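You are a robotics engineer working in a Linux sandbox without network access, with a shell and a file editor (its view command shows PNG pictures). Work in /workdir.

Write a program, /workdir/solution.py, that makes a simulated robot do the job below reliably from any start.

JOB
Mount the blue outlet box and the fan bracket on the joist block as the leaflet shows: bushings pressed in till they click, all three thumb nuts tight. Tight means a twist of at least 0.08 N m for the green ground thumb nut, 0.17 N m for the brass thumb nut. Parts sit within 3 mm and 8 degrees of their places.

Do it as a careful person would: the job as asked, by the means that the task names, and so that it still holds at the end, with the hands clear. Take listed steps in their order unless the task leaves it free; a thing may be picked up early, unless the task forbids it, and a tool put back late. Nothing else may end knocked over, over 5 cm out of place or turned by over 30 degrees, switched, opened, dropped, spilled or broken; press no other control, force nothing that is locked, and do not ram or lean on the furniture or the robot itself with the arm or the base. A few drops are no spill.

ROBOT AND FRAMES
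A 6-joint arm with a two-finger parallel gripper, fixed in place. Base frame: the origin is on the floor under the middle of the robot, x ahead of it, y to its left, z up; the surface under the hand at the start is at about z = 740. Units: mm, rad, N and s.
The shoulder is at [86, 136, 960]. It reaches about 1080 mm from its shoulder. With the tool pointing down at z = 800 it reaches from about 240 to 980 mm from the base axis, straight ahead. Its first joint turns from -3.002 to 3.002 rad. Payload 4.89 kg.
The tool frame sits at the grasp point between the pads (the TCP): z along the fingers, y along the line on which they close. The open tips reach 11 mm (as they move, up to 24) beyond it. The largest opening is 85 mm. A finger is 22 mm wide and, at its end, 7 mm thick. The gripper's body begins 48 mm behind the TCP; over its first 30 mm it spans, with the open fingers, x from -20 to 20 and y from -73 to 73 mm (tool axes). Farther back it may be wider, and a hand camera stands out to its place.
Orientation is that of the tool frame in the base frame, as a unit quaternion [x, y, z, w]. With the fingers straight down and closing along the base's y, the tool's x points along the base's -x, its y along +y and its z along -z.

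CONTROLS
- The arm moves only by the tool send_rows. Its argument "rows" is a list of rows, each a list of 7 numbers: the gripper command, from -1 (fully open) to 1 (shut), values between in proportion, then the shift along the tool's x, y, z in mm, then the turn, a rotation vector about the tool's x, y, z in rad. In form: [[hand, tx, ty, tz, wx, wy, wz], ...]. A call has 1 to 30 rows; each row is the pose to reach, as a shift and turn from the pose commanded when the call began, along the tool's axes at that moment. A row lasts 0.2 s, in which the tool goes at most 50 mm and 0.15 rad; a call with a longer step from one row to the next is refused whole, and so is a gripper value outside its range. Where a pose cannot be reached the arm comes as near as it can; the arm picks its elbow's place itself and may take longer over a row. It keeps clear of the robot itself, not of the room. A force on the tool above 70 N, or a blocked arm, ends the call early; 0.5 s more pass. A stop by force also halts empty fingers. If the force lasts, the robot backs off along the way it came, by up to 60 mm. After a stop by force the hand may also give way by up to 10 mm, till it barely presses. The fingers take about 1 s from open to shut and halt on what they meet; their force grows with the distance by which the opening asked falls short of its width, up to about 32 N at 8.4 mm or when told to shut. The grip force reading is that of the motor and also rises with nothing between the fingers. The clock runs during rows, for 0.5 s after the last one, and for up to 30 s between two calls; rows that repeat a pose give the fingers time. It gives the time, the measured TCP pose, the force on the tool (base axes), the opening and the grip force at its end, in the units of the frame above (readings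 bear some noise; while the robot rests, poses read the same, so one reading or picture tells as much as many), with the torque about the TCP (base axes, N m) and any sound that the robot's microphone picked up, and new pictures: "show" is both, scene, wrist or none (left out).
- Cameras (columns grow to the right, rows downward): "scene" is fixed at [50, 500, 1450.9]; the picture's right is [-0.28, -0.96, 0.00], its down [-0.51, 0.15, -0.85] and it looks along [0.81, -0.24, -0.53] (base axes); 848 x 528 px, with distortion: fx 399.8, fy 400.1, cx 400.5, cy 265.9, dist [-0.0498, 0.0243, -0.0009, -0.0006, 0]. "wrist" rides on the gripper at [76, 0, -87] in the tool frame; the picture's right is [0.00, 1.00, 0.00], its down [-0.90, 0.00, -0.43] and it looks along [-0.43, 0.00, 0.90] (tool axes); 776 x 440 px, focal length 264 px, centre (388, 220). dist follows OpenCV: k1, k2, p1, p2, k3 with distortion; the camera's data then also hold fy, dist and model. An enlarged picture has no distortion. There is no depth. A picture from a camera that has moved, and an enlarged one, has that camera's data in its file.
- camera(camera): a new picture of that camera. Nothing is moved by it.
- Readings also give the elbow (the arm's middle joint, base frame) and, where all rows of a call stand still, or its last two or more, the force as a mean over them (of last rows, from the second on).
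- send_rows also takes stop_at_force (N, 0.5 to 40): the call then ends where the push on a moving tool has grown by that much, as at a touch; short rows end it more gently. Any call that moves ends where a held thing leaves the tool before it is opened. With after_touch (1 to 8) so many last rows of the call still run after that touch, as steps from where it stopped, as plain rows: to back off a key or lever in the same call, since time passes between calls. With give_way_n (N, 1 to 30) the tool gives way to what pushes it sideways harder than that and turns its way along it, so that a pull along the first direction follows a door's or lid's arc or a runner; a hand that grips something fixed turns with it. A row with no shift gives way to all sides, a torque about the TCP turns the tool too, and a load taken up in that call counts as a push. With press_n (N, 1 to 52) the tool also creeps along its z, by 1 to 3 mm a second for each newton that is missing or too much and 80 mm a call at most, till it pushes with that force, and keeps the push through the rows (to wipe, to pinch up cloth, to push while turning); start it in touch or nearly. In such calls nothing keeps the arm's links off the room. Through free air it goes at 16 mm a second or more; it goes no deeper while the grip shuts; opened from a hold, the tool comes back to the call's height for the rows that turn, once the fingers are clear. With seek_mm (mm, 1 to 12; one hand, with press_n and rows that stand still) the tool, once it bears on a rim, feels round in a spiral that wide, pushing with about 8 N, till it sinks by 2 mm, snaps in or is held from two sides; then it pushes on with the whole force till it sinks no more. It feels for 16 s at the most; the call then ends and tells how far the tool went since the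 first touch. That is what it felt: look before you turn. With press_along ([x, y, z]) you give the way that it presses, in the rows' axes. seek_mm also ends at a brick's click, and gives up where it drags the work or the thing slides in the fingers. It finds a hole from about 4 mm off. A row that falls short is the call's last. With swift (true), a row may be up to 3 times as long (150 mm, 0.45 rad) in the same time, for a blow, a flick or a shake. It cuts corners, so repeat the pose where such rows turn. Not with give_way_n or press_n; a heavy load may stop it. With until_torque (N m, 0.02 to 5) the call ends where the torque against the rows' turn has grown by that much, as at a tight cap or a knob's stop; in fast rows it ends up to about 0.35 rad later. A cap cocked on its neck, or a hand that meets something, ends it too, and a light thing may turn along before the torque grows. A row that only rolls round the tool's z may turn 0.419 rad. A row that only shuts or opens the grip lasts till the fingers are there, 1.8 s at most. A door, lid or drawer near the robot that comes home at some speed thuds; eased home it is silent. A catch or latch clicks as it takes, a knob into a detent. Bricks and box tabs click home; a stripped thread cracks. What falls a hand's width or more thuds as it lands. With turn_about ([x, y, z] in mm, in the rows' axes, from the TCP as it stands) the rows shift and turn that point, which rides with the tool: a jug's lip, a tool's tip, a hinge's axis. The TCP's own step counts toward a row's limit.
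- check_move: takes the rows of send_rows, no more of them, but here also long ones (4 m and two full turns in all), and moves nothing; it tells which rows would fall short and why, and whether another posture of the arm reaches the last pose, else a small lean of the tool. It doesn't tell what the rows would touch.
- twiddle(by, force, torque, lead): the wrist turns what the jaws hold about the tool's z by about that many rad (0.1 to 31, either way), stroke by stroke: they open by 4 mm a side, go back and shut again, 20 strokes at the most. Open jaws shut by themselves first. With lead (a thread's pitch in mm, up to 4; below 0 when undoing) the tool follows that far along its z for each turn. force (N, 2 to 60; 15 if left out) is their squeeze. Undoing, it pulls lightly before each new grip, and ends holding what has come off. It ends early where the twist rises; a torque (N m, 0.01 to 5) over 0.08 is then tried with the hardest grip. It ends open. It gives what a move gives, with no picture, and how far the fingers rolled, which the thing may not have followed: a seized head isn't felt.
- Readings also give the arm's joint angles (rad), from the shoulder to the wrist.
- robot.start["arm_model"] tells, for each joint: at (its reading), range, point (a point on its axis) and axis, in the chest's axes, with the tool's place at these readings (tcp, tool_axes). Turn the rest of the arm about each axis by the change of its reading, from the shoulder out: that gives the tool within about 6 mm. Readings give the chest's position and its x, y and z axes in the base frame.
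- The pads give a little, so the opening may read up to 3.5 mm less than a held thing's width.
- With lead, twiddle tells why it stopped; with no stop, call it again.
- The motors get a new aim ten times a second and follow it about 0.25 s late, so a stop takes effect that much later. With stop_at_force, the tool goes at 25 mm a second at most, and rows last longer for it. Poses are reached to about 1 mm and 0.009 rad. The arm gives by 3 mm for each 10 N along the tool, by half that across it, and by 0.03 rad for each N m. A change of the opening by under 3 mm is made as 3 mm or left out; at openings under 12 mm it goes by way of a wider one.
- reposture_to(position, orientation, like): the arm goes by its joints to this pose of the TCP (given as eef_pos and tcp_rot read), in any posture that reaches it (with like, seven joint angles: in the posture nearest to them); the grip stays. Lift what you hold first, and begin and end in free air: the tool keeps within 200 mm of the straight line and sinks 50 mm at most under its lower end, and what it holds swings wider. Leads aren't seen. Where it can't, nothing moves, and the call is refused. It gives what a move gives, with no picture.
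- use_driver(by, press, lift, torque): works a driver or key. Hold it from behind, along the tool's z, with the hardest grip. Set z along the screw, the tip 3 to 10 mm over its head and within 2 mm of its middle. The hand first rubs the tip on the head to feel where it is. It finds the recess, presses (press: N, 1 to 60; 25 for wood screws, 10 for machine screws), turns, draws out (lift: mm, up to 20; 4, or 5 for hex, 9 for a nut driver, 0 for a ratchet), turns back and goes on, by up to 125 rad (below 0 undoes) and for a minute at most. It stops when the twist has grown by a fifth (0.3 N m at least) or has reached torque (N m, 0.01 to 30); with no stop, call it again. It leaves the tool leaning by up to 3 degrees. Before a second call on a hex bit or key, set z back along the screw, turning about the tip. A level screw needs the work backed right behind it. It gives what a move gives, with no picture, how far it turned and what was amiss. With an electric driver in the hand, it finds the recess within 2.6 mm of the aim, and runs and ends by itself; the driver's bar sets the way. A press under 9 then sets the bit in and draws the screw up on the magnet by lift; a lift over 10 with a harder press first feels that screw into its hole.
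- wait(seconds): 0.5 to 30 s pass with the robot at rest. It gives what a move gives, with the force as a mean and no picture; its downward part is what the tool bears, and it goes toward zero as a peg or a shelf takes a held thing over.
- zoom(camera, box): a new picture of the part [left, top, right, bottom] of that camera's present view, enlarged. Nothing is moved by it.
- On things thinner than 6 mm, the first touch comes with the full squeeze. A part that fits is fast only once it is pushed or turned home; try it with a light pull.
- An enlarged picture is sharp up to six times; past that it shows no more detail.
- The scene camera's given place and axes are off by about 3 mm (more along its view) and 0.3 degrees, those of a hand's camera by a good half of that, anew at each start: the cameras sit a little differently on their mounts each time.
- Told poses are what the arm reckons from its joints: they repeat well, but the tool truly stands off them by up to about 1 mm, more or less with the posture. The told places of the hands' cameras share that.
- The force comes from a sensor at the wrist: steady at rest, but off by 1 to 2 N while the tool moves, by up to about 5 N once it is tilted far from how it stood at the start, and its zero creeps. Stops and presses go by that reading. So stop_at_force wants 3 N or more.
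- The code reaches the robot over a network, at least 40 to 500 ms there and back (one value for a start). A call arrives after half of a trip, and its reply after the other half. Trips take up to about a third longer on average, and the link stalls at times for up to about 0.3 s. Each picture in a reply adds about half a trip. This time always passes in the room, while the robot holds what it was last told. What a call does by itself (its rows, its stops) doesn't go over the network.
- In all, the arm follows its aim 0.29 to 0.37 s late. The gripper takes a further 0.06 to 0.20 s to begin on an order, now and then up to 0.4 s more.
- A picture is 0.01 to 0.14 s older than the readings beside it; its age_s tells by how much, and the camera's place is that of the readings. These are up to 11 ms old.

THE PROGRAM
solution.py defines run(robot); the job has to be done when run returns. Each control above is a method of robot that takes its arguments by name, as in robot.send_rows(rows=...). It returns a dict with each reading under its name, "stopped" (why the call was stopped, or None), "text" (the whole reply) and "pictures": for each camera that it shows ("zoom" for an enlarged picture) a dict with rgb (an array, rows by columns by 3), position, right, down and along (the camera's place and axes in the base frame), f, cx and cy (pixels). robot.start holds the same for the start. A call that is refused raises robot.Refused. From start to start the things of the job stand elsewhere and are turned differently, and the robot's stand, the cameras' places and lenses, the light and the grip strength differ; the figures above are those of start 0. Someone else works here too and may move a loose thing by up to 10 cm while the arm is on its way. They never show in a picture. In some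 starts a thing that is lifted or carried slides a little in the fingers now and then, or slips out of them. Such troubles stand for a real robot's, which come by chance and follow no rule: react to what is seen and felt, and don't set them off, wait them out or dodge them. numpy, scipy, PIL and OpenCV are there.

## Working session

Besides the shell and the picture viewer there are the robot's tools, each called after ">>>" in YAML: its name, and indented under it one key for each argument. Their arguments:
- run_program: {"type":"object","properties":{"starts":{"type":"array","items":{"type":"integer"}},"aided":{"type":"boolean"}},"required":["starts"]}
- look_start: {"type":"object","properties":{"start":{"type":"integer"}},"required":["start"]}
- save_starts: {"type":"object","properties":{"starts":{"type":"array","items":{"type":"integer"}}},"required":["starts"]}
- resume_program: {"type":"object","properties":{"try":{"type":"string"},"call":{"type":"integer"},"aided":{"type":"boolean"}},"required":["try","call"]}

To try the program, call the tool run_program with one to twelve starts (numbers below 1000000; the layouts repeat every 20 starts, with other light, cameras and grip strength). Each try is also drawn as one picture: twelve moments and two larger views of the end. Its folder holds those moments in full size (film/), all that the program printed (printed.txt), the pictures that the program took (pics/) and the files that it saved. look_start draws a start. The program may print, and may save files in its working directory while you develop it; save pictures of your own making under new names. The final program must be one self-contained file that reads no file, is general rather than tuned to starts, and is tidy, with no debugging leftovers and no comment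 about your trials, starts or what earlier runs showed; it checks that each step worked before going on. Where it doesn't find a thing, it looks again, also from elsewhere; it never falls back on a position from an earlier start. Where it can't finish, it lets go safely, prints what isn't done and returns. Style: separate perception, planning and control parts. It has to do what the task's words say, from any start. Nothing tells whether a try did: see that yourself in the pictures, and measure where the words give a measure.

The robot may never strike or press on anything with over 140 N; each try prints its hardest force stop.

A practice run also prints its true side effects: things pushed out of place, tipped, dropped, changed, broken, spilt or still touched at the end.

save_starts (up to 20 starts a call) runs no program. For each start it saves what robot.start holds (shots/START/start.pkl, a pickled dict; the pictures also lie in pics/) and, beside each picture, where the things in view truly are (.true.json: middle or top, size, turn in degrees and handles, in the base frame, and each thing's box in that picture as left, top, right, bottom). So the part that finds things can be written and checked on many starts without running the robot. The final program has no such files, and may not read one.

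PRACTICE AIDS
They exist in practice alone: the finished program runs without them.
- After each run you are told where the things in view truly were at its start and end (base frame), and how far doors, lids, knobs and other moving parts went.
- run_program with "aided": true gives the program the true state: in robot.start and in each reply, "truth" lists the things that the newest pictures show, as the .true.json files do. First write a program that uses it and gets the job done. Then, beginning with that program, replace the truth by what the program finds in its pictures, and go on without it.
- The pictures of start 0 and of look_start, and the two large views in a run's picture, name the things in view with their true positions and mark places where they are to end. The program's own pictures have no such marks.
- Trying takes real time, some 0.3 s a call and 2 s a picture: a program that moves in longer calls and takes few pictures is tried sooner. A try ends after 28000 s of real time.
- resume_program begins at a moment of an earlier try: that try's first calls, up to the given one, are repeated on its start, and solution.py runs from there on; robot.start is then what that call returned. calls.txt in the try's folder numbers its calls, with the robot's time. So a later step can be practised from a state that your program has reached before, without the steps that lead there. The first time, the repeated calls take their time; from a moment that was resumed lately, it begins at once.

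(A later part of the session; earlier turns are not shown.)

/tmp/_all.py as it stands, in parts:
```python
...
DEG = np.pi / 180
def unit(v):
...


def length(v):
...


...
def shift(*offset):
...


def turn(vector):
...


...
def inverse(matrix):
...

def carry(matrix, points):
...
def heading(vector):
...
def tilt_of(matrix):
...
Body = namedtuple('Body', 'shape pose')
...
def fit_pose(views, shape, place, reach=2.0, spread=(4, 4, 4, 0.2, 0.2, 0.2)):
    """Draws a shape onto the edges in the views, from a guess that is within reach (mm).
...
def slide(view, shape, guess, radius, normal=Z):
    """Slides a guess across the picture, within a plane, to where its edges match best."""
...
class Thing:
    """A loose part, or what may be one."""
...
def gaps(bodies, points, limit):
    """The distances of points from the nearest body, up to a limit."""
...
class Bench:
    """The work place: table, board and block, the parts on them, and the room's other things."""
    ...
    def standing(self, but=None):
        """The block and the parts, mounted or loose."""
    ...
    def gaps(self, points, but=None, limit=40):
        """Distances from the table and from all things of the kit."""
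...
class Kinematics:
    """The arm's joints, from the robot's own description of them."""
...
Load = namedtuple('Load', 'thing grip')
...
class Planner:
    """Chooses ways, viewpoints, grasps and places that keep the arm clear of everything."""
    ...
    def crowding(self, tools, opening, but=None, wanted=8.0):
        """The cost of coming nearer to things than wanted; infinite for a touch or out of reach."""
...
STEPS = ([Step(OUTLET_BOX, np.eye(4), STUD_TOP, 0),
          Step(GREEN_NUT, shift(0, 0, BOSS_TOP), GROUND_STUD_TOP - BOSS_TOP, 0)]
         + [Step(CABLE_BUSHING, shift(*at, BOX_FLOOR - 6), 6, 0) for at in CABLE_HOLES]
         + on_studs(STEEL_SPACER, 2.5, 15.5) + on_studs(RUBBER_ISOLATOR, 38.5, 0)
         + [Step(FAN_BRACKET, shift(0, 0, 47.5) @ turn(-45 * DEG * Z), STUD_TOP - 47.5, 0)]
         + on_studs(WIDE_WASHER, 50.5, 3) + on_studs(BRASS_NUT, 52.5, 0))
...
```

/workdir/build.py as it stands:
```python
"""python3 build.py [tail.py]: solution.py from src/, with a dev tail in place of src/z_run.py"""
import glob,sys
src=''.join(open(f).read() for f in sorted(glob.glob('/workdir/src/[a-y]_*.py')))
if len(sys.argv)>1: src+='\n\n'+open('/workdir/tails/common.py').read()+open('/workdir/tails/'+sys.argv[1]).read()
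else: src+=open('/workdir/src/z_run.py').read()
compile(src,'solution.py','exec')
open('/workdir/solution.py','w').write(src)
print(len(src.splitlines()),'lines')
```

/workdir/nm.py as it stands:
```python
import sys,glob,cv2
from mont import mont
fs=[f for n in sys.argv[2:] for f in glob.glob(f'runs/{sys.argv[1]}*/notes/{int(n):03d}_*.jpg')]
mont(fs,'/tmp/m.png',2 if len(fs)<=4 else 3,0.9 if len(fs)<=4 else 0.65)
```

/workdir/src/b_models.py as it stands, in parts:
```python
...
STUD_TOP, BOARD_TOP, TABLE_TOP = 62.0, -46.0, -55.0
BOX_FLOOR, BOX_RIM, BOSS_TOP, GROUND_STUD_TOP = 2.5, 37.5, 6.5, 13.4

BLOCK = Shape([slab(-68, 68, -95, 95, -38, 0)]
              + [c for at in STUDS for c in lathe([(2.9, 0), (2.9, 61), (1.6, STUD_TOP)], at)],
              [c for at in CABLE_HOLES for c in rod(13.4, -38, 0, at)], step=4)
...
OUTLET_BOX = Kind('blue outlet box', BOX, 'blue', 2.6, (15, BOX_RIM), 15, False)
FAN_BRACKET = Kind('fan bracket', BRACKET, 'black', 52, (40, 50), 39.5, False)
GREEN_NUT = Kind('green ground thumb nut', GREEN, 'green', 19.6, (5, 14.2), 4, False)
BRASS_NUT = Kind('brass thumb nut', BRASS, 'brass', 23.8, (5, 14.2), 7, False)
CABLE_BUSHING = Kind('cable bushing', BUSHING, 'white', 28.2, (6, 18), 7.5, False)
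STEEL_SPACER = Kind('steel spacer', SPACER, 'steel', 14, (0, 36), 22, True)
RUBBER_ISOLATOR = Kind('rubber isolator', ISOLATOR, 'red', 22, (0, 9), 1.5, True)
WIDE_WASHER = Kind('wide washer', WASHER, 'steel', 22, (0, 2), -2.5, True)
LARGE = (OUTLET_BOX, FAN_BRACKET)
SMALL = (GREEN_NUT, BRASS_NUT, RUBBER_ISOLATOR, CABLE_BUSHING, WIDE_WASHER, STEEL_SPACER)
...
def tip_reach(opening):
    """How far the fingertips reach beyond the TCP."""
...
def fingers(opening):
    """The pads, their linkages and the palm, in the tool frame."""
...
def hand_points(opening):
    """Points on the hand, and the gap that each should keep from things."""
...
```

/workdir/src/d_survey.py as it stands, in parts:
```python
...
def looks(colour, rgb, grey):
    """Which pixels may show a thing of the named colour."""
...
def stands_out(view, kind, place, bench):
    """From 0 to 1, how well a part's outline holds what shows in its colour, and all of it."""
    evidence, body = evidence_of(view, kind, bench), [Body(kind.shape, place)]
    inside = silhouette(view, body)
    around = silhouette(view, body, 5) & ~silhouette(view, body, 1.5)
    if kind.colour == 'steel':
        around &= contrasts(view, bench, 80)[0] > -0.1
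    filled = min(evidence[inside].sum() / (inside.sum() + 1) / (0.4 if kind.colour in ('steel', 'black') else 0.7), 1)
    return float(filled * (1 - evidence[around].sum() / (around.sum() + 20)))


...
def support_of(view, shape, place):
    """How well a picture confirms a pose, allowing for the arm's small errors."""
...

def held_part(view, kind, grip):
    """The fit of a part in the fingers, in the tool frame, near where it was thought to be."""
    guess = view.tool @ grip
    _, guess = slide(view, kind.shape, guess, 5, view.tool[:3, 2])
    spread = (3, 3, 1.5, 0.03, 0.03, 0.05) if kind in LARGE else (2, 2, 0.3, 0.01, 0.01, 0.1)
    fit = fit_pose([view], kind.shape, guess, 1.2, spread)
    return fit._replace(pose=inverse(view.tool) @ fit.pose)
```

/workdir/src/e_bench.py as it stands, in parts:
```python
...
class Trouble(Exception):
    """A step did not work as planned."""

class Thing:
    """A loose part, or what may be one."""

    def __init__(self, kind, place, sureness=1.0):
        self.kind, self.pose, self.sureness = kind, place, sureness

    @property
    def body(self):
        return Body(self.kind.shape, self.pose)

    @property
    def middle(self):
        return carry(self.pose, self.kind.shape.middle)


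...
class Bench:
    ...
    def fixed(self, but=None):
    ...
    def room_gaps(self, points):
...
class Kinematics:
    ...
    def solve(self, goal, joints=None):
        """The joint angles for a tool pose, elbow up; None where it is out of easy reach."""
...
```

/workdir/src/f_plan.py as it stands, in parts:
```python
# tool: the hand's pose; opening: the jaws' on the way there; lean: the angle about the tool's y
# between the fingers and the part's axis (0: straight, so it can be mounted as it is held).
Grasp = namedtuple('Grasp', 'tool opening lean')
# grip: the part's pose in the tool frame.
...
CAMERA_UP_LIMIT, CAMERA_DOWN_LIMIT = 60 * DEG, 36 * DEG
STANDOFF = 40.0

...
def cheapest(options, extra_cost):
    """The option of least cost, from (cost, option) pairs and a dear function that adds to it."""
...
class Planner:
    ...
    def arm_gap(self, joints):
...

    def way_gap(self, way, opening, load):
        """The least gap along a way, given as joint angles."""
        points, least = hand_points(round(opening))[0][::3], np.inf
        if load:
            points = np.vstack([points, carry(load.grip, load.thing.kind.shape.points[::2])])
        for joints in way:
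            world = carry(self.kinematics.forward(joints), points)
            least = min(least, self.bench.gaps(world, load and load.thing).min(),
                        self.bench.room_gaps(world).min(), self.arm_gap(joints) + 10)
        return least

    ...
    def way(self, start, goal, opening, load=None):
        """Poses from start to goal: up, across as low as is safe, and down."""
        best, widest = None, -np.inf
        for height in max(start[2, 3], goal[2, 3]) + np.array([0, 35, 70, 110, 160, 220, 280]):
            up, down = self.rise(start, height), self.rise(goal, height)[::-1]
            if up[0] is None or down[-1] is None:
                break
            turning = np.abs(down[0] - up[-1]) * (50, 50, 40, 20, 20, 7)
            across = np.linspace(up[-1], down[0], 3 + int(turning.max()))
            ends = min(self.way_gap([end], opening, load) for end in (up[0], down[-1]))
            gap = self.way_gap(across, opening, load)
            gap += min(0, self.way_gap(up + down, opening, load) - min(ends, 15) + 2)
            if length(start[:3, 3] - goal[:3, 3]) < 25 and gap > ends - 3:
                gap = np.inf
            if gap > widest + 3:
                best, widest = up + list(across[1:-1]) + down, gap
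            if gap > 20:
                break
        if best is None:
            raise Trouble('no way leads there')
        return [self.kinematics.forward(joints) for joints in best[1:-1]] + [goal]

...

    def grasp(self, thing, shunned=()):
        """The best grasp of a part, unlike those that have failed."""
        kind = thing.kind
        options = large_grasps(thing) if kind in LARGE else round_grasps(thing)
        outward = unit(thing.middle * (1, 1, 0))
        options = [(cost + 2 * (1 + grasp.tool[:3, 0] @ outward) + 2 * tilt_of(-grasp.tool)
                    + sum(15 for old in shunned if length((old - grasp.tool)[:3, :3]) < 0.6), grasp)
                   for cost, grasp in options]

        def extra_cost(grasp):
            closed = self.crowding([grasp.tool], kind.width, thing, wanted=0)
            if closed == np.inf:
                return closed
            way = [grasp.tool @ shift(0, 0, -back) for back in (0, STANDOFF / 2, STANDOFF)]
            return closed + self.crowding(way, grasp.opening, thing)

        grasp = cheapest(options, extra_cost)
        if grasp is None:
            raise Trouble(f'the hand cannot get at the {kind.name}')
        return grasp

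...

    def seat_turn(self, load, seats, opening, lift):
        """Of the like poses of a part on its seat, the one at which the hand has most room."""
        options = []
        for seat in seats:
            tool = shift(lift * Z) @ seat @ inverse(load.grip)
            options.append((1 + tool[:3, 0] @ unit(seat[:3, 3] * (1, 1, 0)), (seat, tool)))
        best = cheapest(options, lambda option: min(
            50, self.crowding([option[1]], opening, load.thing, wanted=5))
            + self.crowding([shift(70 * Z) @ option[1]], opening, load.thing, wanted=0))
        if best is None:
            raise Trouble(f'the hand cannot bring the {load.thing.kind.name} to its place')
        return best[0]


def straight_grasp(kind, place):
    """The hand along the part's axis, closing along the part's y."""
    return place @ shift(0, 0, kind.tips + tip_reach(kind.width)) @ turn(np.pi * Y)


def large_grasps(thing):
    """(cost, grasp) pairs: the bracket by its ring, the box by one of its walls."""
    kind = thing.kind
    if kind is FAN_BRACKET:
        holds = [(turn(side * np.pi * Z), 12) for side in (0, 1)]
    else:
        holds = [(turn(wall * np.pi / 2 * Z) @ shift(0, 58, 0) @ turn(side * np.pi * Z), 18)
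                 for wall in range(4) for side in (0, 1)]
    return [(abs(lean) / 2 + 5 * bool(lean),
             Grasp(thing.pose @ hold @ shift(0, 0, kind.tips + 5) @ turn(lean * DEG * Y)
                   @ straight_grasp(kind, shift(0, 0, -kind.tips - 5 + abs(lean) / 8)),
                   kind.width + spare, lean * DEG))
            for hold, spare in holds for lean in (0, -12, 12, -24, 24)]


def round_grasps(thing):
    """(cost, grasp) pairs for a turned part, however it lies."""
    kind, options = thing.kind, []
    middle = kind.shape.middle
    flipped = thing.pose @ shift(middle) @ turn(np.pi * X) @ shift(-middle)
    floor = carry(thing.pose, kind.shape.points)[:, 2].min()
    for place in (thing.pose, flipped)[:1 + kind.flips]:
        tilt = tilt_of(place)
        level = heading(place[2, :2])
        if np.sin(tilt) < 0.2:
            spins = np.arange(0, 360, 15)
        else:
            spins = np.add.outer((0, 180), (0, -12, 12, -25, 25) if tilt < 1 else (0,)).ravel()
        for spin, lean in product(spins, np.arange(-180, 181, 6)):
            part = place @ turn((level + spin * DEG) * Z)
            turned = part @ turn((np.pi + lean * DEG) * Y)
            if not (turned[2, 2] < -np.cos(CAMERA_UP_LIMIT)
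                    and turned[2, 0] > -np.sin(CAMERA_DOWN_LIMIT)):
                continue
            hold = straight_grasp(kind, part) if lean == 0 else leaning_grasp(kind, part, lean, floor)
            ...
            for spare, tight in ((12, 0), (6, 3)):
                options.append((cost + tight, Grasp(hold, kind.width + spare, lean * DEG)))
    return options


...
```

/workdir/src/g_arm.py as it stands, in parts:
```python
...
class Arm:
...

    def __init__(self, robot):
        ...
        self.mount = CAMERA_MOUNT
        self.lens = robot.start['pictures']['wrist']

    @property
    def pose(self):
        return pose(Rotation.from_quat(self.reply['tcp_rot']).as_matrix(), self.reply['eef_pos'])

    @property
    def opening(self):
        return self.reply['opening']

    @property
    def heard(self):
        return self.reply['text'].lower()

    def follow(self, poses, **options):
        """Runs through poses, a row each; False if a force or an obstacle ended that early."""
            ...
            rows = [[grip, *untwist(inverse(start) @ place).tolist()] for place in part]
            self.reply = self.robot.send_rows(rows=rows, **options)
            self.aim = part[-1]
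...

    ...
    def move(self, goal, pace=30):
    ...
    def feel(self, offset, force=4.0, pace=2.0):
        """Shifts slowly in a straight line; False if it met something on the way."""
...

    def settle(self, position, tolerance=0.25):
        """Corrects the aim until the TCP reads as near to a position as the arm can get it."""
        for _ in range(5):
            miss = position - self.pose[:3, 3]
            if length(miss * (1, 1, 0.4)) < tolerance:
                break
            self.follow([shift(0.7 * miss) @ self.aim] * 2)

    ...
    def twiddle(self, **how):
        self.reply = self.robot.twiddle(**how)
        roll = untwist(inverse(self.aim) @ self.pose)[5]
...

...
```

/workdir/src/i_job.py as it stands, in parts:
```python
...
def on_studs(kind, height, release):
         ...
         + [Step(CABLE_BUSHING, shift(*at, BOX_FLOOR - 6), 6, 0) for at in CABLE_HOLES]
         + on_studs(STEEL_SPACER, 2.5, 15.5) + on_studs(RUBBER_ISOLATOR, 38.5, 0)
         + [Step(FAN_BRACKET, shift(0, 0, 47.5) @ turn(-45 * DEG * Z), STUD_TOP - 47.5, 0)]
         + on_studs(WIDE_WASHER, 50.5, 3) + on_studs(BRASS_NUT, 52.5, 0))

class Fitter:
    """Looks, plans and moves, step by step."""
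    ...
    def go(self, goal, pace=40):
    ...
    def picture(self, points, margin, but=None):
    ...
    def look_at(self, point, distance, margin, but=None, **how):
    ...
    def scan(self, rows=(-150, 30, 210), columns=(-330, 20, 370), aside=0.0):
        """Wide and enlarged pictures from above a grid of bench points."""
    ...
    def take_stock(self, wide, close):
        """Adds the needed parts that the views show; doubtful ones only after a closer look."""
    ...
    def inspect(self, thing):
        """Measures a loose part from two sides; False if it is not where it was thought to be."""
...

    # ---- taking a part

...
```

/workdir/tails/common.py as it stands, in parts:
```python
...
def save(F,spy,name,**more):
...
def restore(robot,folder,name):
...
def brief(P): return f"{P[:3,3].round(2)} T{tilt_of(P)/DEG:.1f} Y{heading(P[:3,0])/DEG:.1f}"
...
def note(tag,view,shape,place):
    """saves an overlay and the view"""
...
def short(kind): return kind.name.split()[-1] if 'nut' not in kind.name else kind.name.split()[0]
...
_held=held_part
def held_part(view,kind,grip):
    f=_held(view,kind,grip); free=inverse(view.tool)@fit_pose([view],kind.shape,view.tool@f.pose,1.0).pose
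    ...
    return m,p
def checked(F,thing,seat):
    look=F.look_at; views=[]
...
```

View /tmp/m.png

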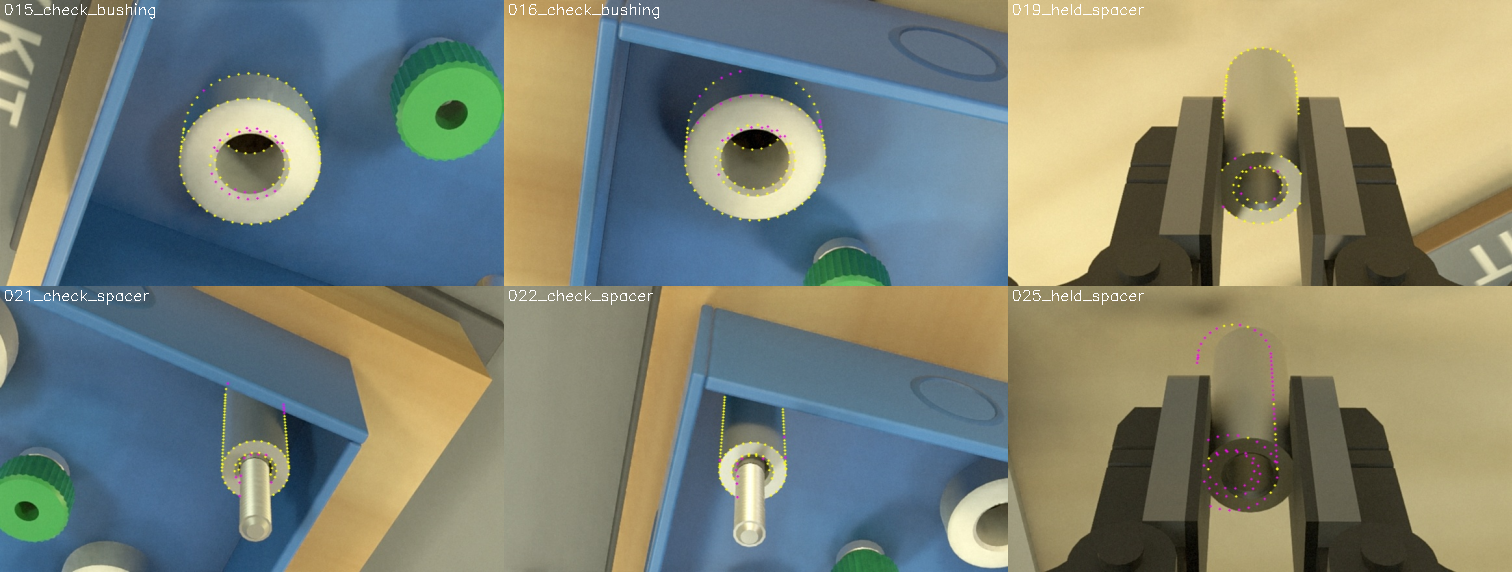

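```bash
cd /workdir; cat > t16.py <<'E'
exec(open('dev.py').read())
s=pickle.load(open('runs/009_start21/state_offered2.pkl','rb')); b=pickle.load(open('runs/009_start21/base.pkl','rb'))
KINDS={k.name:k for k in LARGE+SMALL}
B=Bench(s['block']); B.room=b['room']; B.loose,B.mounted=([Thing(KINDS[n],p,u) for n,p,u in s[k]] for k in('loose','mounted'))
P=Planner(Kinematics(b['start']),B); load=Load(B.loose[s['load'][0]],s['load'][1])
print('chosen',heading((inverse(B.block)@s['aim'])[:3,1])/DEG)
seat=B.mounted[0].pose@STEPS[2].seat
for n in range(12):
    tool=seat@turn(n*15*DEG*Z)@inverse(load.grip)
    out=[]
    for o in (28,32,36):
        pts,m=hand_points(o); g=gaps(B.standing(load.thing),carry(tool,pts),30); out.append(g.min())
    print(round(heading((inverse(B.block)@tool)[:3,1])/DEG),np.array(out),P.crowding([tool],33,load.thing,wanted=5))
E
python3 t16.py; tail -5 runs/009_start21/calls.txt
```

```text
chosen 73.41364287790705
103 [ 0.21 -1.16 -1.17] inf
118 [ 0.21 -0.31 -1.21] inf
133 [0.21 0.38 0.52] inf
148 [ 0.21  0.22 -1.21] inf
163 [ 0.21 -1.24 -1.2 ] inf
178 [ 0.21 -0.65 -0.6 ] inf
-167 [ 0.21 -1.28 -1.28] inf
-152 [ 0.21 -0.65 -1.86] inf
-137 [0.21 0.38 0.52] inf
-122 [ 0.21 -0.05 -1.99] inf
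-107 [ 0.21 -1.24 -1.2 ] inf
-92 [ 0.21 -0.65 -0.6 ] inf
280 846.6 s send_rows
281 851.5 s send_rows
282 853.4 s send_rows
283 855.3 s send_rows
284 855.4 s zoom
```

```bash
cd /workdir; 
python3 - <<'E'
p='src/b_models.py'; s=open(p).read()
s=s.replace("BOX_FLOOR, BOX_RIM, BOSS_TOP, GROUND_STUD_TOP = 2.5, 37.5, 6.5, 13.4","BOX_FLOOR, BOX_RIM, BOSS_TOP, GROUND_STUD_TOP = 2.7, 37.5, 7.0, 13.4")
s=s.replace("28.2, (6, 18), 7.5, False)","28.2, (6, 18), 9, False)")
s=s.replace("14, (0, 36), 22, True)","14, (0, 36), 24, True)")
open(p,'w').write(s)

p='src/d_survey.py'; s=open(p).read()
i=s.index('def held_part')
s=s[:i]+'''def held_part(view, kind, grip):
    """The fit of a part in the fingers, in the tool frame; it may have slid between the pads."""
    shape, tool, large = kind.shape, view.tool, kind in LARGE
    firm = (3, 3, 1.5, 0.03, 0.03, 0.05) if large else (2, 0.2, 0.3, 0.01, 0.01, 0.01)
    loose = (4, 4, 4, 0.2, 0.2, 0.2) if large else (3, 0.2, 3, 0.01, 0.2, 0.01)
    fit = fit_pose([view], shape, tool @ grip, 1.5, firm)
    if fit.support < 0.75:
        pads = shift(0, 0, tip_reach(kind.width) - 5)
        guesses = [tool @ pads @ shift(0, 0, down) @ turn(angle * DEG * Y) @ inverse(pads) @ grip
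                   for down in (-3, 0, 3, 6) for angle in range(-24, 25, 6 if large else 12)]
        matches = sorted((slide(view, shape, guess, 6, tool[:3, 2]) for guess in guesses),
                         key=lambda match: -match[0])
        for _, place in matches[:3]:
            aside = ((inverse(tool) @ place)[1, 3] - grip[1, 3]) * tool[:3, 1]
            other = fit_pose([view], shape, shift(-aside) @ place, 1.5, loose)
            if other.support > max(fit.support + 0.15, 0.5):
                fit = other
    return fit._replace(pose=inverse(tool) @ fit.pose)


def drift_of(view, body):
    """How far sideways a known body shows from where the arm's readings put it."""
    fit = fit_pose([view], *body, 1.2, (0.8, 0.8, 0.01, 1e-4, 1e-4, 1e-4))
    return (fit.pose - body.pose)[:3, 3] * (fit.support > 0.4)
'''
open(p,'w').write(s)

p='src/e_bench.py'; s=open(p).read()
s=s.replace("""        self.kind, self.pose, self.sureness = kind, place, sureness
""","""        self.kind, self.pose, self.sureness = kind, place, sureness
        self.failed_grasps = []
""")
open(p,'w').write(s)

p='src/f_plan.py'; s=open(p).read()
s=s.replace("""# between the fingers and the part's axis (0: straight, so it can be mounted as it is held).
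Grasp = namedtuple('Grasp', 'tool opening lean')""","""# between the fingers and the part's axis (0: straight, so it can be mounted as it is held);
# part: of the part's like poses, the one that suits the hand.
Grasp = namedtuple('Grasp', 'tool opening lean part')""")
s=s.replace("kind.width + spare, lean * DEG))\n            for hold","kind.width + spare, lean * DEG, thing.pose))\n            for hold")
s=s.replace("Grasp(hold, kind.width + spare, lean * DEG)","Grasp(hold, kind.width + spare, lean * DEG, part)")
s=s.replace("def grasp(self, thing, shunned=()):","def grasp(self, thing):")
s=s.replace("for old in shunned if length((old - grasp.tool)[:3, :3]) < 0.6), grasp)","for old in thing.failed_grasps\n                          if length((old - grasp.tool)[:3, :3]) < 0.6), grasp)")
a=s.index("    def seat_turn"); b=s.index("def straight_grasp")
s=s[:a]+'''    def seat_turn(self, load, seats, opening, lift):
        """Of the like poses of a part on its seat, the one at which the hand has most room."""
        points, options = hand_points(round(opening))[0], []
        for seat in seats:
            tool = shift(lift * Z) @ seat @ inverse(load.grip)
            options.append((1 + tool[:3, 0] @ unit(seat[:3, 3] * (1, 1, 0)), (seat, tool)))

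        def extra_cost(option):
            tool = option[1]
            if self.kinematics.solve(tool) is None:
                return np.inf
            tight = np.maximum(4 - gaps(self.bench.fixed(), carry(tool, points), 10), 0)
            return ((tight ** 2).sum() / 20
                    + self.crowding([shift(70 * Z) @ tool], opening, load.thing, wanted=0))

        best = cheapest(options, extra_cost)
        if best is None:
            raise Trouble(f'the hand cannot bring the {load.thing.kind.name} to its place')
        return best[0]


'''+s[b:]
s=s.replace('''    def way_gap(self, way, opening, load):
        """The least gap along a way, given as joint angles."""''','''    def way_gap(self, way, opening, load, floor=0.0):
        """The least gap along a way, given as joint angles; floor is a height to keep over."""''')
s=s.replace("""                        self.bench.room_gaps(world).min(), self.arm_gap(joints) + 10)""","""                        self.bench.room_gaps(world).min(), self.arm_gap(joints) + 10,
                        world[:, 2].min() - floor)""")
s=s.replace("gap = self.way_gap(across, opening, load)\n","gap = self.way_gap(across, opening, load, self.bench.table + TALLEST_PART)\n")
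s=s.replace("STANDOFF = 40.0","STANDOFF, TALLEST_PART = 40.0, 60.0")
open(p,'w').write(s)

p='src/g_arm.py'; s=open(p).read()
s=s.replace("""        self.lens = robot.start['pictures']['wrist']
""","""        self.lens = robot.start['pictures']['wrist']
        self.sounds = ''
""")
s=s.replace("""    @property
    def heard(self):
        return self.reply['text'].lower()
""","""    @property
    def force(self):
        return np.array(self.reply['force'])

    def call(self, control, **arguments):
        try:
            self.reply = getattr(self.robot, control)(**arguments)
        except self.robot.Refused as refusal:
            raise Trouble(f'the robot refused a move: {refusal}') from None
        self.sounds += self.reply['text'].partition('heard:')[2]
""")
s=s.replace("self.reply = self.robot.send_rows(rows=rows, **options)","self.call('send_rows', rows=rows, **options)")
s=s.replace("self.reply = self.robot.twiddle(**how)","self.call('twiddle', **how)")
s=s.replace("def settle(self, position, tolerance=0.25):","def settle(self, position, tolerance=0.35):")
s=s.replace("""        for _ in range(5):
            miss = position - self.pose[:3, 3]
            if length(miss * (1, 1, 0.4)) < tolerance:
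""","""        for tries in range(6):
            miss = position - self.pose[:3, 3]
            if length(miss * (1, 1, 0.3)) < tolerance + 0.08 * tries:
""")
open(p,'w').write(s)

p='src/i_job.py'; s=open(p).read()
s=s.replace("+ on_studs(STEEL_SPACER, 2.5, 15.5) + on_studs(RUBBER_ISOLATOR, 38.5, 0)","+ on_studs(STEEL_SPACER, 3, 13) + on_studs(RUBBER_ISOLATOR, 39, 0)")
s=s.replace("shift(0, 0, 47.5) @ turn(-45 * DEG * Z), STUD_TOP - 47.5, 0)","shift(0, 0, 48) @ turn(-45 * DEG * Z), STUD_TOP - 48, 0)")
s=s.replace("on_studs(WIDE_WASHER, 50.5, 3) + on_studs(BRASS_NUT, 52.5, 0))","""on_studs(WIDE_WASHER, 51, 3.5) + on_studs(BRASS_NUT, 53, 0))

# A thread's pitch, the torque to tighten it with (N m), and how far above its seat a nut starts.
Thread = namedtuple('Thread', 'pitch torque start')
THREADS = {GREEN_NUT.name: Thread(0.8, 0.13, 4.3), BRASS_NUT.name: Thread(1.0, 0.25, 7.0)}
HARDEST_PRESS = 52.0""")
a=s.index("    # ---- taking a part")
s=s[:a]+'''    def look_for(self, thing):
        """Forgets a part that is not where it was, and looks for it around that place."""
        self.bench.loose.remove(thing)
        x, y, _ = carry(inverse(self.bench.frame), thing.middle)
        for aside in np.array([0, 80, -50]) * DEG:
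            if self.missing([thing.kind]):
                self.take_stock(*self.scan([x], [y], aside))

    def locate(self, kind):
        """A loose part of a kind, freshly measured. Sweeps the bench anew if none is known."""
        sweeps = [dict(rows=(-220, -60, 120), columns=(-450, -150, 150, 450), aside=aside * DEG)
                  for aside in (50, -50)]
        for _ in range(8):
            known = [thing for thing in self.bench.loose if thing.kind is kind]
            if known:
                thing = max(known, key=lambda thing: thing.sureness)
                if self.inspect(thing):
                    return thing
                self.look_for(thing)
            elif sweeps:
                self.take_stock(*self.scan(**sweeps.pop()))
        raise NotFound(f'the {kind.name} is nowhere to be seen')

    # ---- taking a part

    def pick(self, thing):
        """Grips a part and lifts it a little."""
        arm, kind = self.arm, thing.kind
        grasp = self.planner.grasp(thing)
        arm.grip(grasp.opening)
        ready = grasp.tool @ shift(0, 0, -STANDOFF)
        self.go(ready)
        thing.failed_grasps.append(grasp.tool)
        view = self.picture(thing.middle, kind.shape.radius + 6, thing)
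        if support_of(view, kind.shape, thing.pose) < 0.3:
            raise Trouble(f'the {kind.name} has moved')
        arm.settle(ready[:3, 3], 0.5)
        arm.feel(STANDOFF * grasp.tool[:3, 2], 5)
        if length(arm.pose[:3, 3] - grasp.tool[:3, 3]) > 2.5:
            arm.move(ready)
            raise Trouble(f'the fingers met something at the {kind.name}')
        arm.grip(kind.width - 9)
        thing.pose = grasp.part
        grip = inverse(arm.pose) @ grasp.part
        grip[1, 3] = (inverse(grasp.tool) @ grasp.part)[1, 3]
        self.load = Load(thing, grip)
        arm.move(shift(25 * Z) @ arm.aim, 10)
        self.measure_load()
        thing.failed_grasps.clear()

    def jaws_hold(self):
        """Whether something keeps the jaws from closing as far as they are told to."""
        return self.arm.opening > self.arm.asked + min(2.5, self.load.thing.kind.width / 5)

    def measure_load(self, also=np.empty((0, 3))):
        """Finds how the part lies in the fingers, from a picture that also holds other points."""
        thing, grip = self.load
        points = carry(self.arm.pose @ grip, thing.kind.shape.points[::5])
        view = self.picture(np.vstack([points, also]), 7, thing)
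        fit = held_part(view, thing.kind, grip)
        if fit.support < (0.4 if thing.kind in LARGE else 0.0 if self.jaws_hold() else 0.6):
            raise Slipped(f'the {thing.kind.name} is not in the fingers')
        if fit.support > 0.3:
            self.load = Load(thing, fit.pose)
        view.screens.append(Body(thing.kind.shape, view.tool @ self.load.grip))
        return view

    def let_go(self, spare):
        """Opens a little and draws the hand back."""
        arm, thing = self.arm, self.load.thing
        thing.pose, self.load = arm.pose @ self.load.grip, None
        arm.grip(max(thing.kind.width + spare, arm.opening))
        arm.move(arm.aim @ shift(0, 0, -STANDOFF), 12)

    def set_down(self):
        """Stands the held part on a free spot."""
        goal = self.planner.set_down(self.load, self.load.thing.middle)
        self.go(shift(20 * Z) @ goal, 25)
        self.arm.feel(-24 * Z, 3, 1.0)
        self.let_go(12)

    def held_straight(self):
        """Whether the part can be mounted as it is held."""
        kind, grip = self.load.thing.kind, self.load.grip
        lean, aside = tilt_of(-grip), abs(grip[0, 3])
        if kind.name in THREADS:
            return lean < 4 * DEG and aside < 2
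        return kind in LARGE or lean < 10 * DEG

    def fetch(self, kind):
        """Takes a part of a kind; one that lies or leans is stood up first."""
        for _ in range(5):
            if not self.load:
                self.pick(self.locate(kind))
            if self.held_straight():
                return
            self.set_down()
        raise Trouble(f'the {kind.name} does not stay upright')

    # ---- mounting it

    def host_of(self, step):
        """The body whose stud or hole takes a part."""
        inside = step.kind in (GREEN_NUT, CABLE_BUSHING)
        return self.bench.mounted[0].body if inside else Body(BLOCK, self.bench.block)

    def offer(self, step):
        """Holds the part just over its stud or hole; gives its pose when it is seated."""
        kind, host = step.kind, self.host_of(step)
        turns = 2 if kind is OUTLET_BOX else 1 if kind is FAN_BRACKET else 24
        seats = [host.pose @ step.seat @ turn(2 * np.pi * n / turns * Z) for n in range(turns)]
        seat = self.planner.seat_turn(self.load, seats, kind.width + 5, step.release)
        self.go(shift((step.entry + 30) * Z) @ seat @ inverse(self.load.grip), 25)
        view = self.measure_load(carry(seat, [(x, y, step.entry) for x in (-8, 8) for y in (-8, 8)]))
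        if not self.held_straight():
            raise Trouble(f'the {kind.name} has turned in the fingers')
        view.screens = [body for body in view.screens if body.shape is not host.shape]
        seat = shift(drift_of(view, host)) @ seat
        goal = shift((step.entry + 6) * Z) @ seat @ inverse(self.load.grip)
        self.arm.move(goal, 12)
        self.arm.settle(goal[:3, 3])
        return seat

    def height_over(self, seat):
        return (self.arm.pose @ self.load.grip)[2, 3] - seat[2, 3]

    def lower(self, step, seat):
        """Lowers the part by feel; where it catches, tries again a little to the side."""
        arm, start = self.arm, self.arm.aim
        thread = THREADS.get(step.kind.name)
        enough = thread.start + 1.2 if thread else step.release + 2.5
        asides = [radius * turn(angle * DEG * Z)[:3, 0]
                  for radius, step_angle in ((0, 360), (1.1, 90), (2.0, 60))
                  for angle in range(0, 360, step_angle)]
        for aside in asides:
            if aside.any():
                arm.move(shift(aside - 3 * Z) @ start, 8)
            arm.feel((step.release - self.height_over(seat) - 2 * (step.release == 0)) * Z, 6, 1.5)
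            if self.height_over(seat) < enough:
                return
        arm.move(start, 8)
        raise Trouble(f'the {step.kind.name} does not go onto its place')

    def tighten(self, step, seat):
        """Runs a nut down its stud until it holds the torque."""
        arm, thread = self.arm, THREADS[step.kind.name]
        for _ in range(8):
            arm.twiddle(by=15, force=15, torque=thread.torque, lead=thread.pitch)
            if 'torque asked' in str(arm.reply['stopped']):
                return True
        return False

    def press_home(self, seat):
        """Presses on a bushing's flange with the fingertips until it clicks."""
        arm = self.arm
        arm.grip(13)
        above = pose(arm.aim[:3, :3], carry(seat, (18 + tip_reach(13) + 6) * Z))
        arm.move(above)
        idle = arm.force[2]
        arm.feel(-8 * Z, 4, 1.0)
        for _ in range(12):
            missing = HARDEST_PRESS - (arm.force[2] - idle)
            if 'snap' in arm.sounds or missing < 2:
                break
            arm.follow([shift(-min(4, missing / 3) * Z) @ arm.aim] * 4)
        arm.move(shift(30 * Z) @ above, 8)
        return 'snap' in arm.sounds

    def measure_seated(self, thing, seat):
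        """Fits a part near its seat, from two sides."""
        shape = thing.kind.shape
        views = [self.look_at(carry(seat, shape.middle), 160 + shape.radius, shape.radius + 12,
                              thing, facing=heading(seat[:3, 3]) + aside * DEG, slant=28 * DEG,
                              pitch=14 * DEG) for aside in (-40, 40)]
        return fit_pose(views, shape, fit_pose(views, shape, seat, 2.5).pose, 1.0)

    def mount(self, step):
        """Puts the held part in its place, makes it fast and checks that it sits."""
        kind, thing = step.kind, self.load.thing
        seat = self.offer(step)
        self.arm.sounds = ''
        self.lower(step, seat)
        fast = self.tighten(step, seat) if kind.name in THREADS else True
        self.let_go(6)
        if kind is CABLE_BUSHING:
            fast = self.press_home(seat)
        fit = self.measure_seated(thing, seat)
        thing.pose = fit.pose if fit.support > 0.4 else seat
        miss = inverse(seat) @ thing.pose
        if not fast or length(miss[:3, 3]) > 2.8 or tilt_of(miss) > 6 * DEG:
            raise Trouble(f'the {kind.name} does not sit right')
        self.bench.loose.remove(thing)
        self.bench.mounted.append(thing)
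        if kind is GREEN_NUT:
            box = self.bench.mounted[0]
            box.pose = self.measure_seated(box, box.pose).pose
'''
open(p,'w').write(s)
p='src/e_bench.py'; s=open(p).read()
s=s.replace('''class Thing:''','''class Slipped(Trouble):
    """The part is not in the fingers."""


class NotFound(Trouble):
    """A part cannot be found, wherever one looks."""


class Thing:''',1)
open(p,'w').write(s)

p='tails/common.py'; s=open(p).read()
a=s.index('def checked(')
s=s[:a]+'''_ms=Fitter.measure_seated
def _measure_seated(F,thing,seat):
    look=F.look_at; views=[]
    F.look_at=lambda *a,**k:(views.append(look(*a,**k)),views[-1])[1]
    try: f=_ms(F,thing,seat)
    finally: del F.look_at
    print('  check',[note('check_'+short(thing.kind),v,thing.kind.shape,f.pose) for v in views],brief(inverse(seat)@f.pose),f'sup {f.support:.2f}','in block',(inverse(F.bench.block)@f.pose)[:3,3])
    return f
Fitter.measure_seated=_measure_seated
_drift=drift_of
def drift_of(view,body):
    d=_drift(view,body); print('  drift',note('drift',view,body.shape,shift(d)@body.pose),d,f'sup {support_of(view,body.shape,shift(d)@body.pose):.2f}'); return d
_ho=Fitter.height_over
def _height(F,seat):
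    h=_ho(F,seat)
    if abs(h-_height.last)>0.01: print(f'  height {h:.2f} lateral',((F.arm.pose@F.load.grip)-seat)[:2,3])
    _height.last=h; return h
_height.last=0; Fitter.height_over=_height
'''
open(p,'w').write(s)
E
cat > tails/m4.py <<'E'
def run(robot):
    F,spy,s=restore(robot,'009_start21','step4'); arm=F.arm
    for i,step in enumerate(STEPS[5:],5):
        kind=step.kind; print('=====',i,kind.name)
        F.fetch(kind); save(F,spy,f'held{i}'); print('  opening',arm.opening,arm.asked,arm.reply['finger_force']); F.mount(step); save(F,spy,f'step{i}')
E
python3 build.py m4.py; grep -n "box\|o 1\.\|o 2\.\|o 0\." runs/007_start21/printed.txt | cut -c1-250 | head
```

```text
1909 lines
2:  cand blue outlet box [618. -27. 769.] T2 0.79
48:  inspect [31, 32] blue outlet box [617.9 -28.4 767.2] [617.85 -28.39 748.48] T0.0 Y0.0 sure 0.87 hover -0.0 guesses [0, 0]
52:   [116] send_rows {} 3 p [618.6, 30.1, 788.7] F [-0.7, -0.2, -0.4] T [0.0, -0.11, -0.02] o 2.9 27.7 mean force: [-0.45, -0.12, -0.41]
53:   [117] send_rows {} 6 p [619.1, 29.4, 813.4] F [-0.4, 0.4, -2.2] T [-0.01, -0.06, 0.01] o 2.9 27.2 
55:   [119] send_rows {} 19 p [549.4, -182.3, 906.5] F [-0.3, -0.4, -2.2] T [0.12, -0.05, 0.0] o 2.9 27.5 
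57:   [121] send_rows {} 4 p [549.4, -182.3, 906.0] F [-0.2, -0.4, -2.0] T [0.12, -0.03, -0.01] o 2.9 27.2 
58:   [122] send_rows {} 2 p [549.4, -182.2, 906.0] F [-0.3, -0.2, -2.0] T [0.1, -0.04, 0.01] o 2.9 27.5 
59:   [123] send_rows {} 2 p [548.3, -181.8, 906.1] F [-0.2, -0.3, -2.3] T [0.11, -0.03, 0.01] o 2.9 27.3 
60:   [124] send_rows {} 2 p [548.3, -181.8, 906.1] F [-0.2, -0.3, -2.2] T [0.11, -0.02, 0.01] o 2.9 27.2 
61:   [125] send_rows {} 2 p [548.3, -181.8, 906.1] F [0.0, -0.2, -2.5] T [0.09, 0.0, 0.0] o 2.9 27.4 
```

>>> resume_program:
  try: "runs/009_start21"
  call: 272

```text
start 21: the program crashed; ended at 1172 s after 159 calls; force stops 0; side effects: none; picture: runs/010_start21/film.png
truly, at the start (base frame, mm): blue outlet box middle [618.0, -28.0, 768.0], turned -90.0 degrees; steel spacer middle [379.0, -321.0, 758.0], turned 108.0 degrees; rubber isolator middle [682.0, -324.0, 753.0], turned 90.0 degrees; wide washer middle [578.0, -470.0, 759.0], turned -90.0 degrees; steel spacer middle [745.0, 32.0, 758.0], turned 130.0 degrees; rubber isolator middle [646.0, -155.0, 753.0], turned 169.0 degrees; wide washer middle [518.0, -470.0, 759.0], turned -90.0 degrees; ball seat bracket middle [721.0, -540.0, 771.0], turned 154.0 degrees; green ground thumb nut middle [481.0, -22.0, 756.0], turned 121.0 degrees; cable bushing middle [455.0, 171.0, 749.0], turned 130.0 degrees; brass thumb nut middle [578.0, -535.0, 756.0], turned 90.0 degrees; cable bushing middle [551.0, 85.0, 758.0], turned -162.0 degrees; brass thumb nut middle [518.0, -535.0, 756.0], turned 90.0 degrees; joist block middle [548.0, -240.0, 803.0], turned -90.0 degrees; grey kit board middle [573.0, -240.0, 751.0], turned -90.0 degrees
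truly, at the end (base frame, mm): blue outlet box middle [548.0, -240.0, 814.0], turned -90.0 degrees; steel spacer middle [591.0, -282.0, 816.0], turned 121.0 degrees; rubber isolator middle [506.0, -198.0, 838.0], turned 89.0 degrees; rubber isolator middle [591.0, -281.0, 838.0], turned 173.0 degrees; ball seat bracket middle [722.0, -540.0, 771.0], turned 154.0 degrees; green ground thumb nut middle [548.0, -240.0, 810.0], turned 106.0 degrees; cable bushing middle [520.0, -268.0, 801.0], turned 82.0 degrees; brass thumb nut middle [578.0, -535.0, 756.0], turned 90.0 degrees; cable bushing middle [576.0, -212.0, 801.0], turned 173.0 degrees; brass thumb nut middle [518.0, -535.0, 756.0], turned 90.0 degrees; blue plug middle [604.0, -758.0, 746.0], turned 179.0 degrees; green plug middle [640.0, -758.0, 746.0], turned 179.0 degrees; red plug middle [676.0, -758.0, 746.0], turned 179.0 degrees; yellow plug middle [710.0, -758.0, 746.0], turned 1.0 degrees; black plug middle [746.0, -758.0, 746.0], turned 1.0 degrees; joist block middle [549.0, -240.0, 803.0], turned -90.0 degrees
 -0. ] open 18.7
## saved held6 at call 310, pics 11, t=910.9
  opening 18.7 13.0 23.2
  held 11 [-0.8   0.02 25.63] was [-0.74 -0.   25.56] rot [-0.03  0.18 -0.  ] sup 0.36 free [-1.18  0.08 26.19] [-0.47  0.33  0.  ] open 18.7
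  drift 12 [ 1.14  0.45 -0.  ] sup 0.84
  height 28.39 lateral [-0.08  0.23]
  height -0.11 lateral [0.22 0.13]
  check [13, 14] [-0.15  0.28  0.7 ] T1.1 Y-0.6 sup 0.67 in block [ 43.   -41.27  39.71]
## saved step6 at call 321, pics 14, t=934.2
===== 7 rubber isolator
  inspect [15, 16] rubber isolator [ 681.6 -324.2  753.6] [ 681.61 -324.22  749.08] T0.0 Y-1.4 sure 0.92 hover 0.6 guesses [0, 0]
  held 17 [-0.15 -0.02 25.78] was [ 0.28  0.   25.72] rot [-0.    0.23 -0.  ] sup 0.32 free [-0.82 -0.26 26.78] [-0.06  0.24  0.  ] open 19.3
## saved held7 at call 332, pics 18, t=958.0
  opening 19.3 13.0 21.2
  held 18 [-0.21  0.   25.83] was [-0.15 -0.02 25.78] rot [-0.03  0.11 -0.  ] sup 0.36 free [-0.72  0.21 26.56] [-0.91 -0.01  0.  ] open 19.3
  drift 19 [0.49 0.31 0.  ] sup 0.79
  height 28.40 lateral [0.29 0.24]
  height -0.30 lateral [ 0.09 -0.21]
  check [20, 21] [-0.23 -0.12  0.16] T0.1 Y0.5 sup 0.93 in block [-41.74  42.19  39.16]
## saved step7 at call 343, pics 21, t=982.2
===== 8 fan bracket
  cand fan bracket [ 719. -540.  772.] T6 0.53
  inspect [22, 23] fan bracket [ 721.1 -540.1  770.9] [ 718.71 -539.96  746.05] T5.6 Y154.2 sure 0.36 hover -0.3 guesses [5, 6]
  cand fan bracket [ 720. -539.  771.] T6 0.53
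  cand fan bracket [ 510. -658.  774.] T5 0.34
  inspect [24, 25] fan bracket [ 721.  -540.1  771.1] [ 718.62 -539.97  746.2 ] T5.5 Y154.2 sure 0.37 hover -0.1 guesses [5, 6]
  inspect [26, 27] fan bracket [ 497.8 -662.3  781.3] [ 501.54 -657.69  757.  ] T13.7 Y75.5 sure 0.11 hover 0.8 guesses [12, 13]
Traceback (most recent call last):
  File "solution.py", line 1909, in run
    F.fetch(kind); save(F,spy,f'held{i}'); print('  opening',arm.opening,arm.asked,arm.reply['finger_force']); F.mount(step); save(F,spy,f'step{i}')
    ~~~~~~~^^^^^^
  File "solution.py", line 1713, in fetch
    self.pick(self.locate(kind))
              ~~~~~~~~~~~^^^^^^
  File "solution.py", line 1641, in locate
    raise NotFound(f'the {kind.name} is nowhere to be seen')
<run_path>.NotFound: the fan bracket is nowhere to be seen
```

```bash
cd /workdir; cut -c1-330 runs/010_start21/printed.txt | head -24; python3 nm.py 010 5 10 12 19 22 23
```

```text
===== 5 steel spacer
  inspect [1, 2] steel spacer [745.1  31.8 757.9] [745.06  31.76 739.87] T0.0 Y3.1 sure 0.73 hover 0.3 guesses [0, 0]
  held 3 [ 0.24  0.04 48.4 ] was [ 0.14  0.   48.33] rot [-0.09  0.01 -0.  ] sup 0.63 free [ 0.06  0.06 48.77] [-0.09  0.15  0.05] open 13.7
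## saved held5 at call 286, pics 4, t=857.3
  opening 13.7 5.0 23.1
  held 4 [ 0.29  0.04 48.4 ] was [ 0.24  0.04 48.4 ] rot [-0.05  0.12  0.  ] sup 0.64 free [ 0.27  0.04 48.47] [-0.05  0.18  0.  ] open 13.7
  drift 5 [0.17 0.4  0.  ] sup 0.84
  height 64.84 lateral [-0.19  0.44]
  height 13.04 lateral [ 0.11 -0.16]
  check [6, 7] [ 0.03 -0.2   0.35] T0.1 Y-0.0 sup 0.86 in block [-41.9   42.21   3.35]
## saved step5 at call 298, pics 7, t=888.9
===== 6 rubber isolator
  inspect [8, 9] rubber isolator [ 646.  -155.3  753. ] [ 646.01 -155.32  748.51] T0.0 Y0.1 sure 0.90 hover -0.0 guesses [0, 0]
  held 10 [-0.74 -0.   25.56] was [-0.5  -0.   25.49] rot [-0.    0.13  0.  ] sup 0.33 free [-1.36 -0.21 26.44] [ 0.9  0.3 -0. ] open 18.7
## saved held6 at call 310, pics 11, t=910.9
  opening 18.7 13.0 23.2
  held 11 [-0.8   0.02 25.63] was [-0.74 -0.   25.56] rot [-0.03  0.18 -0.  ] sup 0.36 free [-1.18  0.08 26.19] [-0.47  0.33  0.  ] open 18.7
  drift 12 [ 1.14  0.45 -0.  ] sup 0.84
  height 28.39 lateral [-0.08  0.23]
  height -0.11 lateral [0.22 0.13]
  check [13, 14] [-0.15  0.28  0.7 ] T1.1 Y-0.6 sup 0.67 in block [ 43.   -41.27  39.71]
## saved step6 at call 321, pics 14, t=934.2
===== 7 rubber isolator
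  inspect [15, 16] rubber isolator [ 681.6 -324.2  753.6] [ 681.61 -324.22  749.08] T0.0 Y-1.4 sure 0.92 hover 0.6 guesses [0, 0]
```

View /tmp/m.png

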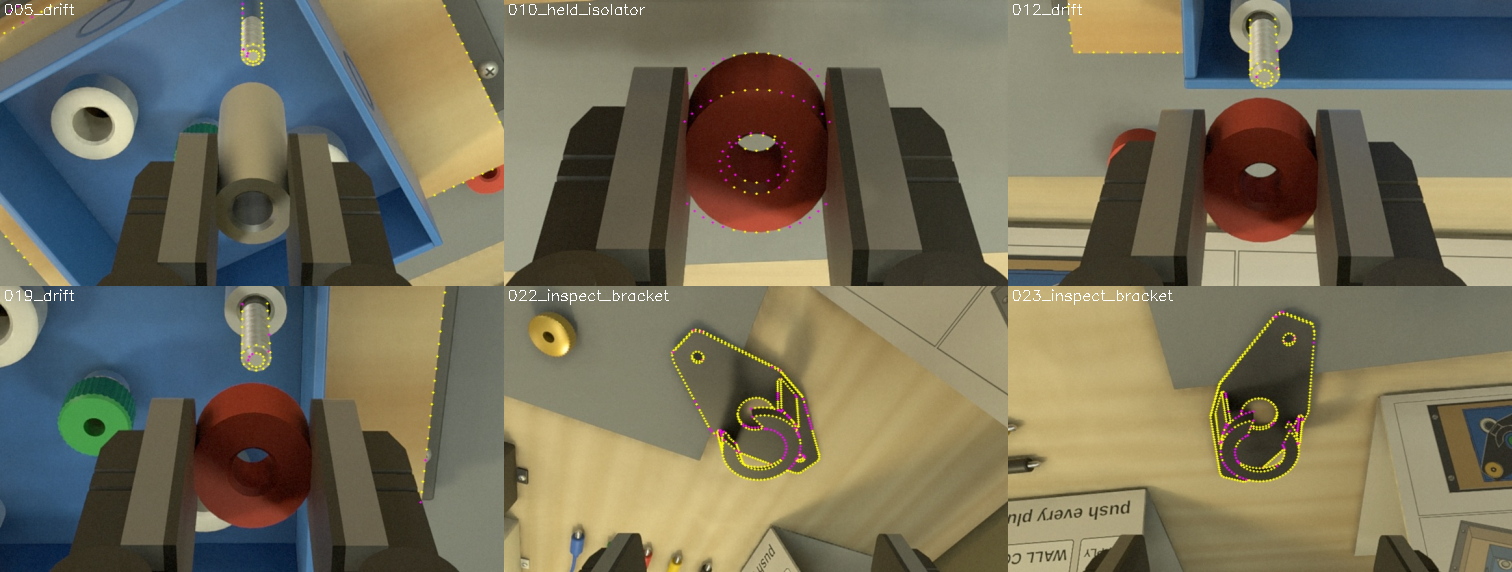

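```bash
cd /workdir; 
python3 - <<'E'
p='src/d_survey.py'; s=open(p).read()
s=s.replace("""    return float(filled * (1 - evidence[around].sum() / (around.sum() + 20)))""","""    share = float(filled * (1 - evidence[around].sum() / (around.sum() + 20)))
    return share ** 0.4 if kind is FAN_BRACKET else share""")
open(p,'w').write(s)
p='src/i_job.py'; s=open(p).read()
s=s.replace("arm.grip(kind.width - 9)","arm.grip(kind.width - (5 if kind is RUBBER_ISOLATOR else 9))")
s=s.replace("""        return self.arm.opening > self.arm.asked + min(2.5, self.load.thing.kind.width / 5)""","""        return self.arm.reply['finger_force'] > 3 and self.arm.opening > self.arm.asked + 1""")
open(p,'w').write(s)
E
sed -i "s/'009_start21','step4'/'010_start21','step7'/; s/STEPS\[5:\],5/STEPS[8:],8/" tails/m4.py; python3 build.py m4.py
```

```text
1910 lines
```

>>> resume_program:
  try: "runs/010_start21"
  call: 343

```text
start 21: the program crashed; ended at 1114 s after 55 calls; force stops 0; side effects: ob bracket is still touched; picture: runs/011_start21/film.png
truly, at the start (base frame, mm): blue outlet box middle [618.0, -28.0, 768.0], turned -90.0 degrees; steel spacer middle [379.0, -321.0, 758.0], turned 108.0 degrees; rubber isolator middle [682.0, -324.0, 753.0], turned 90.0 degrees; wide washer middle [578.0, -470.0, 759.0], turned -90.0 degrees; steel spacer middle [745.0, 32.0, 758.0], turned 130.0 degrees; rubber isolator middle [646.0, -155.0, 753.0], turned 169.0 degrees; wide washer middle [518.0, -470.0, 759.0], turned -90.0 degrees; ball seat bracket middle [721.0, -540.0, 771.0], turned 154.0 degrees; green ground thumb nut middle [481.0, -22.0, 756.0], turned 121.0 degrees; cable bushing middle [455.0, 171.0, 749.0], turned 130.0 degrees; brass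 thumb nut middle [578.0, -535.0, 756.0], turned 90.0 degrees; cable bushing middle [551.0, 85.0, 758.0], turned -162.0 degrees; brass thumb nut middle [518.0, -535.0, 756.0], turned 90.0 degrees; joist block middle [548.0, -240.0, 803.0], turned -90.0 degrees; grey kit board middle [573.0, -240.0, 751.0], turned -90.0 degrees
truly, at the end (base frame, mm): blue outlet box middle [548.0, -240.0, 814.0], turned -90.0 degrees; steel spacer middle [591.0, -282.0, 816.0], turned 121.0 degrees; rubber isolator middle [506.0, -198.0, 838.0], turned 89.0 degrees; rubber isolator middle [591.0, -281.0, 838.0], turned 173.0 degrees; ball seat bracket middle [721.0, -540.0, 796.0], turned 154.0 degrees; green ground thumb nut middle [548.0, -240.0, 810.0], turned 106.0 degrees; cable bushing middle [520.0, -268.0, 801.0], turned 82.0 degrees; brass thumb nut middle [578.0, -535.0, 756.0], turned 90.0 degrees; cable bushing middle [576.0, -212.0, 801.0], turned 173.0 degrees; brass thumb nut middle [518.0, -535.0, 756.0], turned 90.0 degrees; yellow plug middle [710.0, -758.0, 746.0], turned 1.0 degrees; black plug middle [746.0, -758.0, 746.0], turned 1.0 degrees; red plug middle [676.0, -758.0, 746.0], turned 179.0 degrees; green plug middle [640.0, -758.0, 746.0], turned 179.0 degrees; blue plug middle [604.0, -758.0, 746.0], turned 179.0 degrees; outlet box leaflet middle [820.0, -241.0, 873.0], turned -92.0 degrees
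===== 8 fan bracket
  cand fan bracket [ 720. -539.  772.] T6 0.60
  cand fan bracket [151.  20. 765.] T0 0.34
  inspect [1, 2] fan bracket [ 721.2 -540.2  770.5] [ 718.78 -540.06  745.62] T5.5 Y154.2 sure 0.56 hover -0.6 guesses [5, 6]
  inspect [3, 4] fan bracket [ 720.9 -540.   771.1] [ 718.52 -539.9   746.21] T5.6 Y154.2 sure 0.57 hover -0.2 guesses [5, 6]
  held 5 [-0.83 -0.1  61.51] was [-0.14  0.   61.25] rot [ 0.21  0.43 -0.15] sup 0.78 free [-0.84 -0.1  61.52] [ 0.21  0.44 -0.15] open 52.0
## saved held8 at call 398, pics 30, t=1113.4
  opening 52.0 43.0 27.4
Traceback (most recent call last):
  File "solution.py", line 1910, in run
    F.fetch(kind); save(F,spy,f'held{i}'); print('  opening',arm.opening,arm.asked,arm.reply['finger_force']); F.mount(step); save(F,spy,f'step{i}')
                                                                                                               ~~~~~~~^^^^^^
  File "solution.py", line 1800, in mount
    seat = self.offer(step)
  File "solution.py", line 1732, in offer
    seat = self.planner.seat_turn(self.load, seats, kind.width + 5, step.release)
  File "solution.py", line 1276, in seat_turn
    raise Trouble(f'the hand cannot bring the {load.thing.kind.name} to its place')
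<run_path>.Trouble: the hand cannot bring the fan bracket to its place
```

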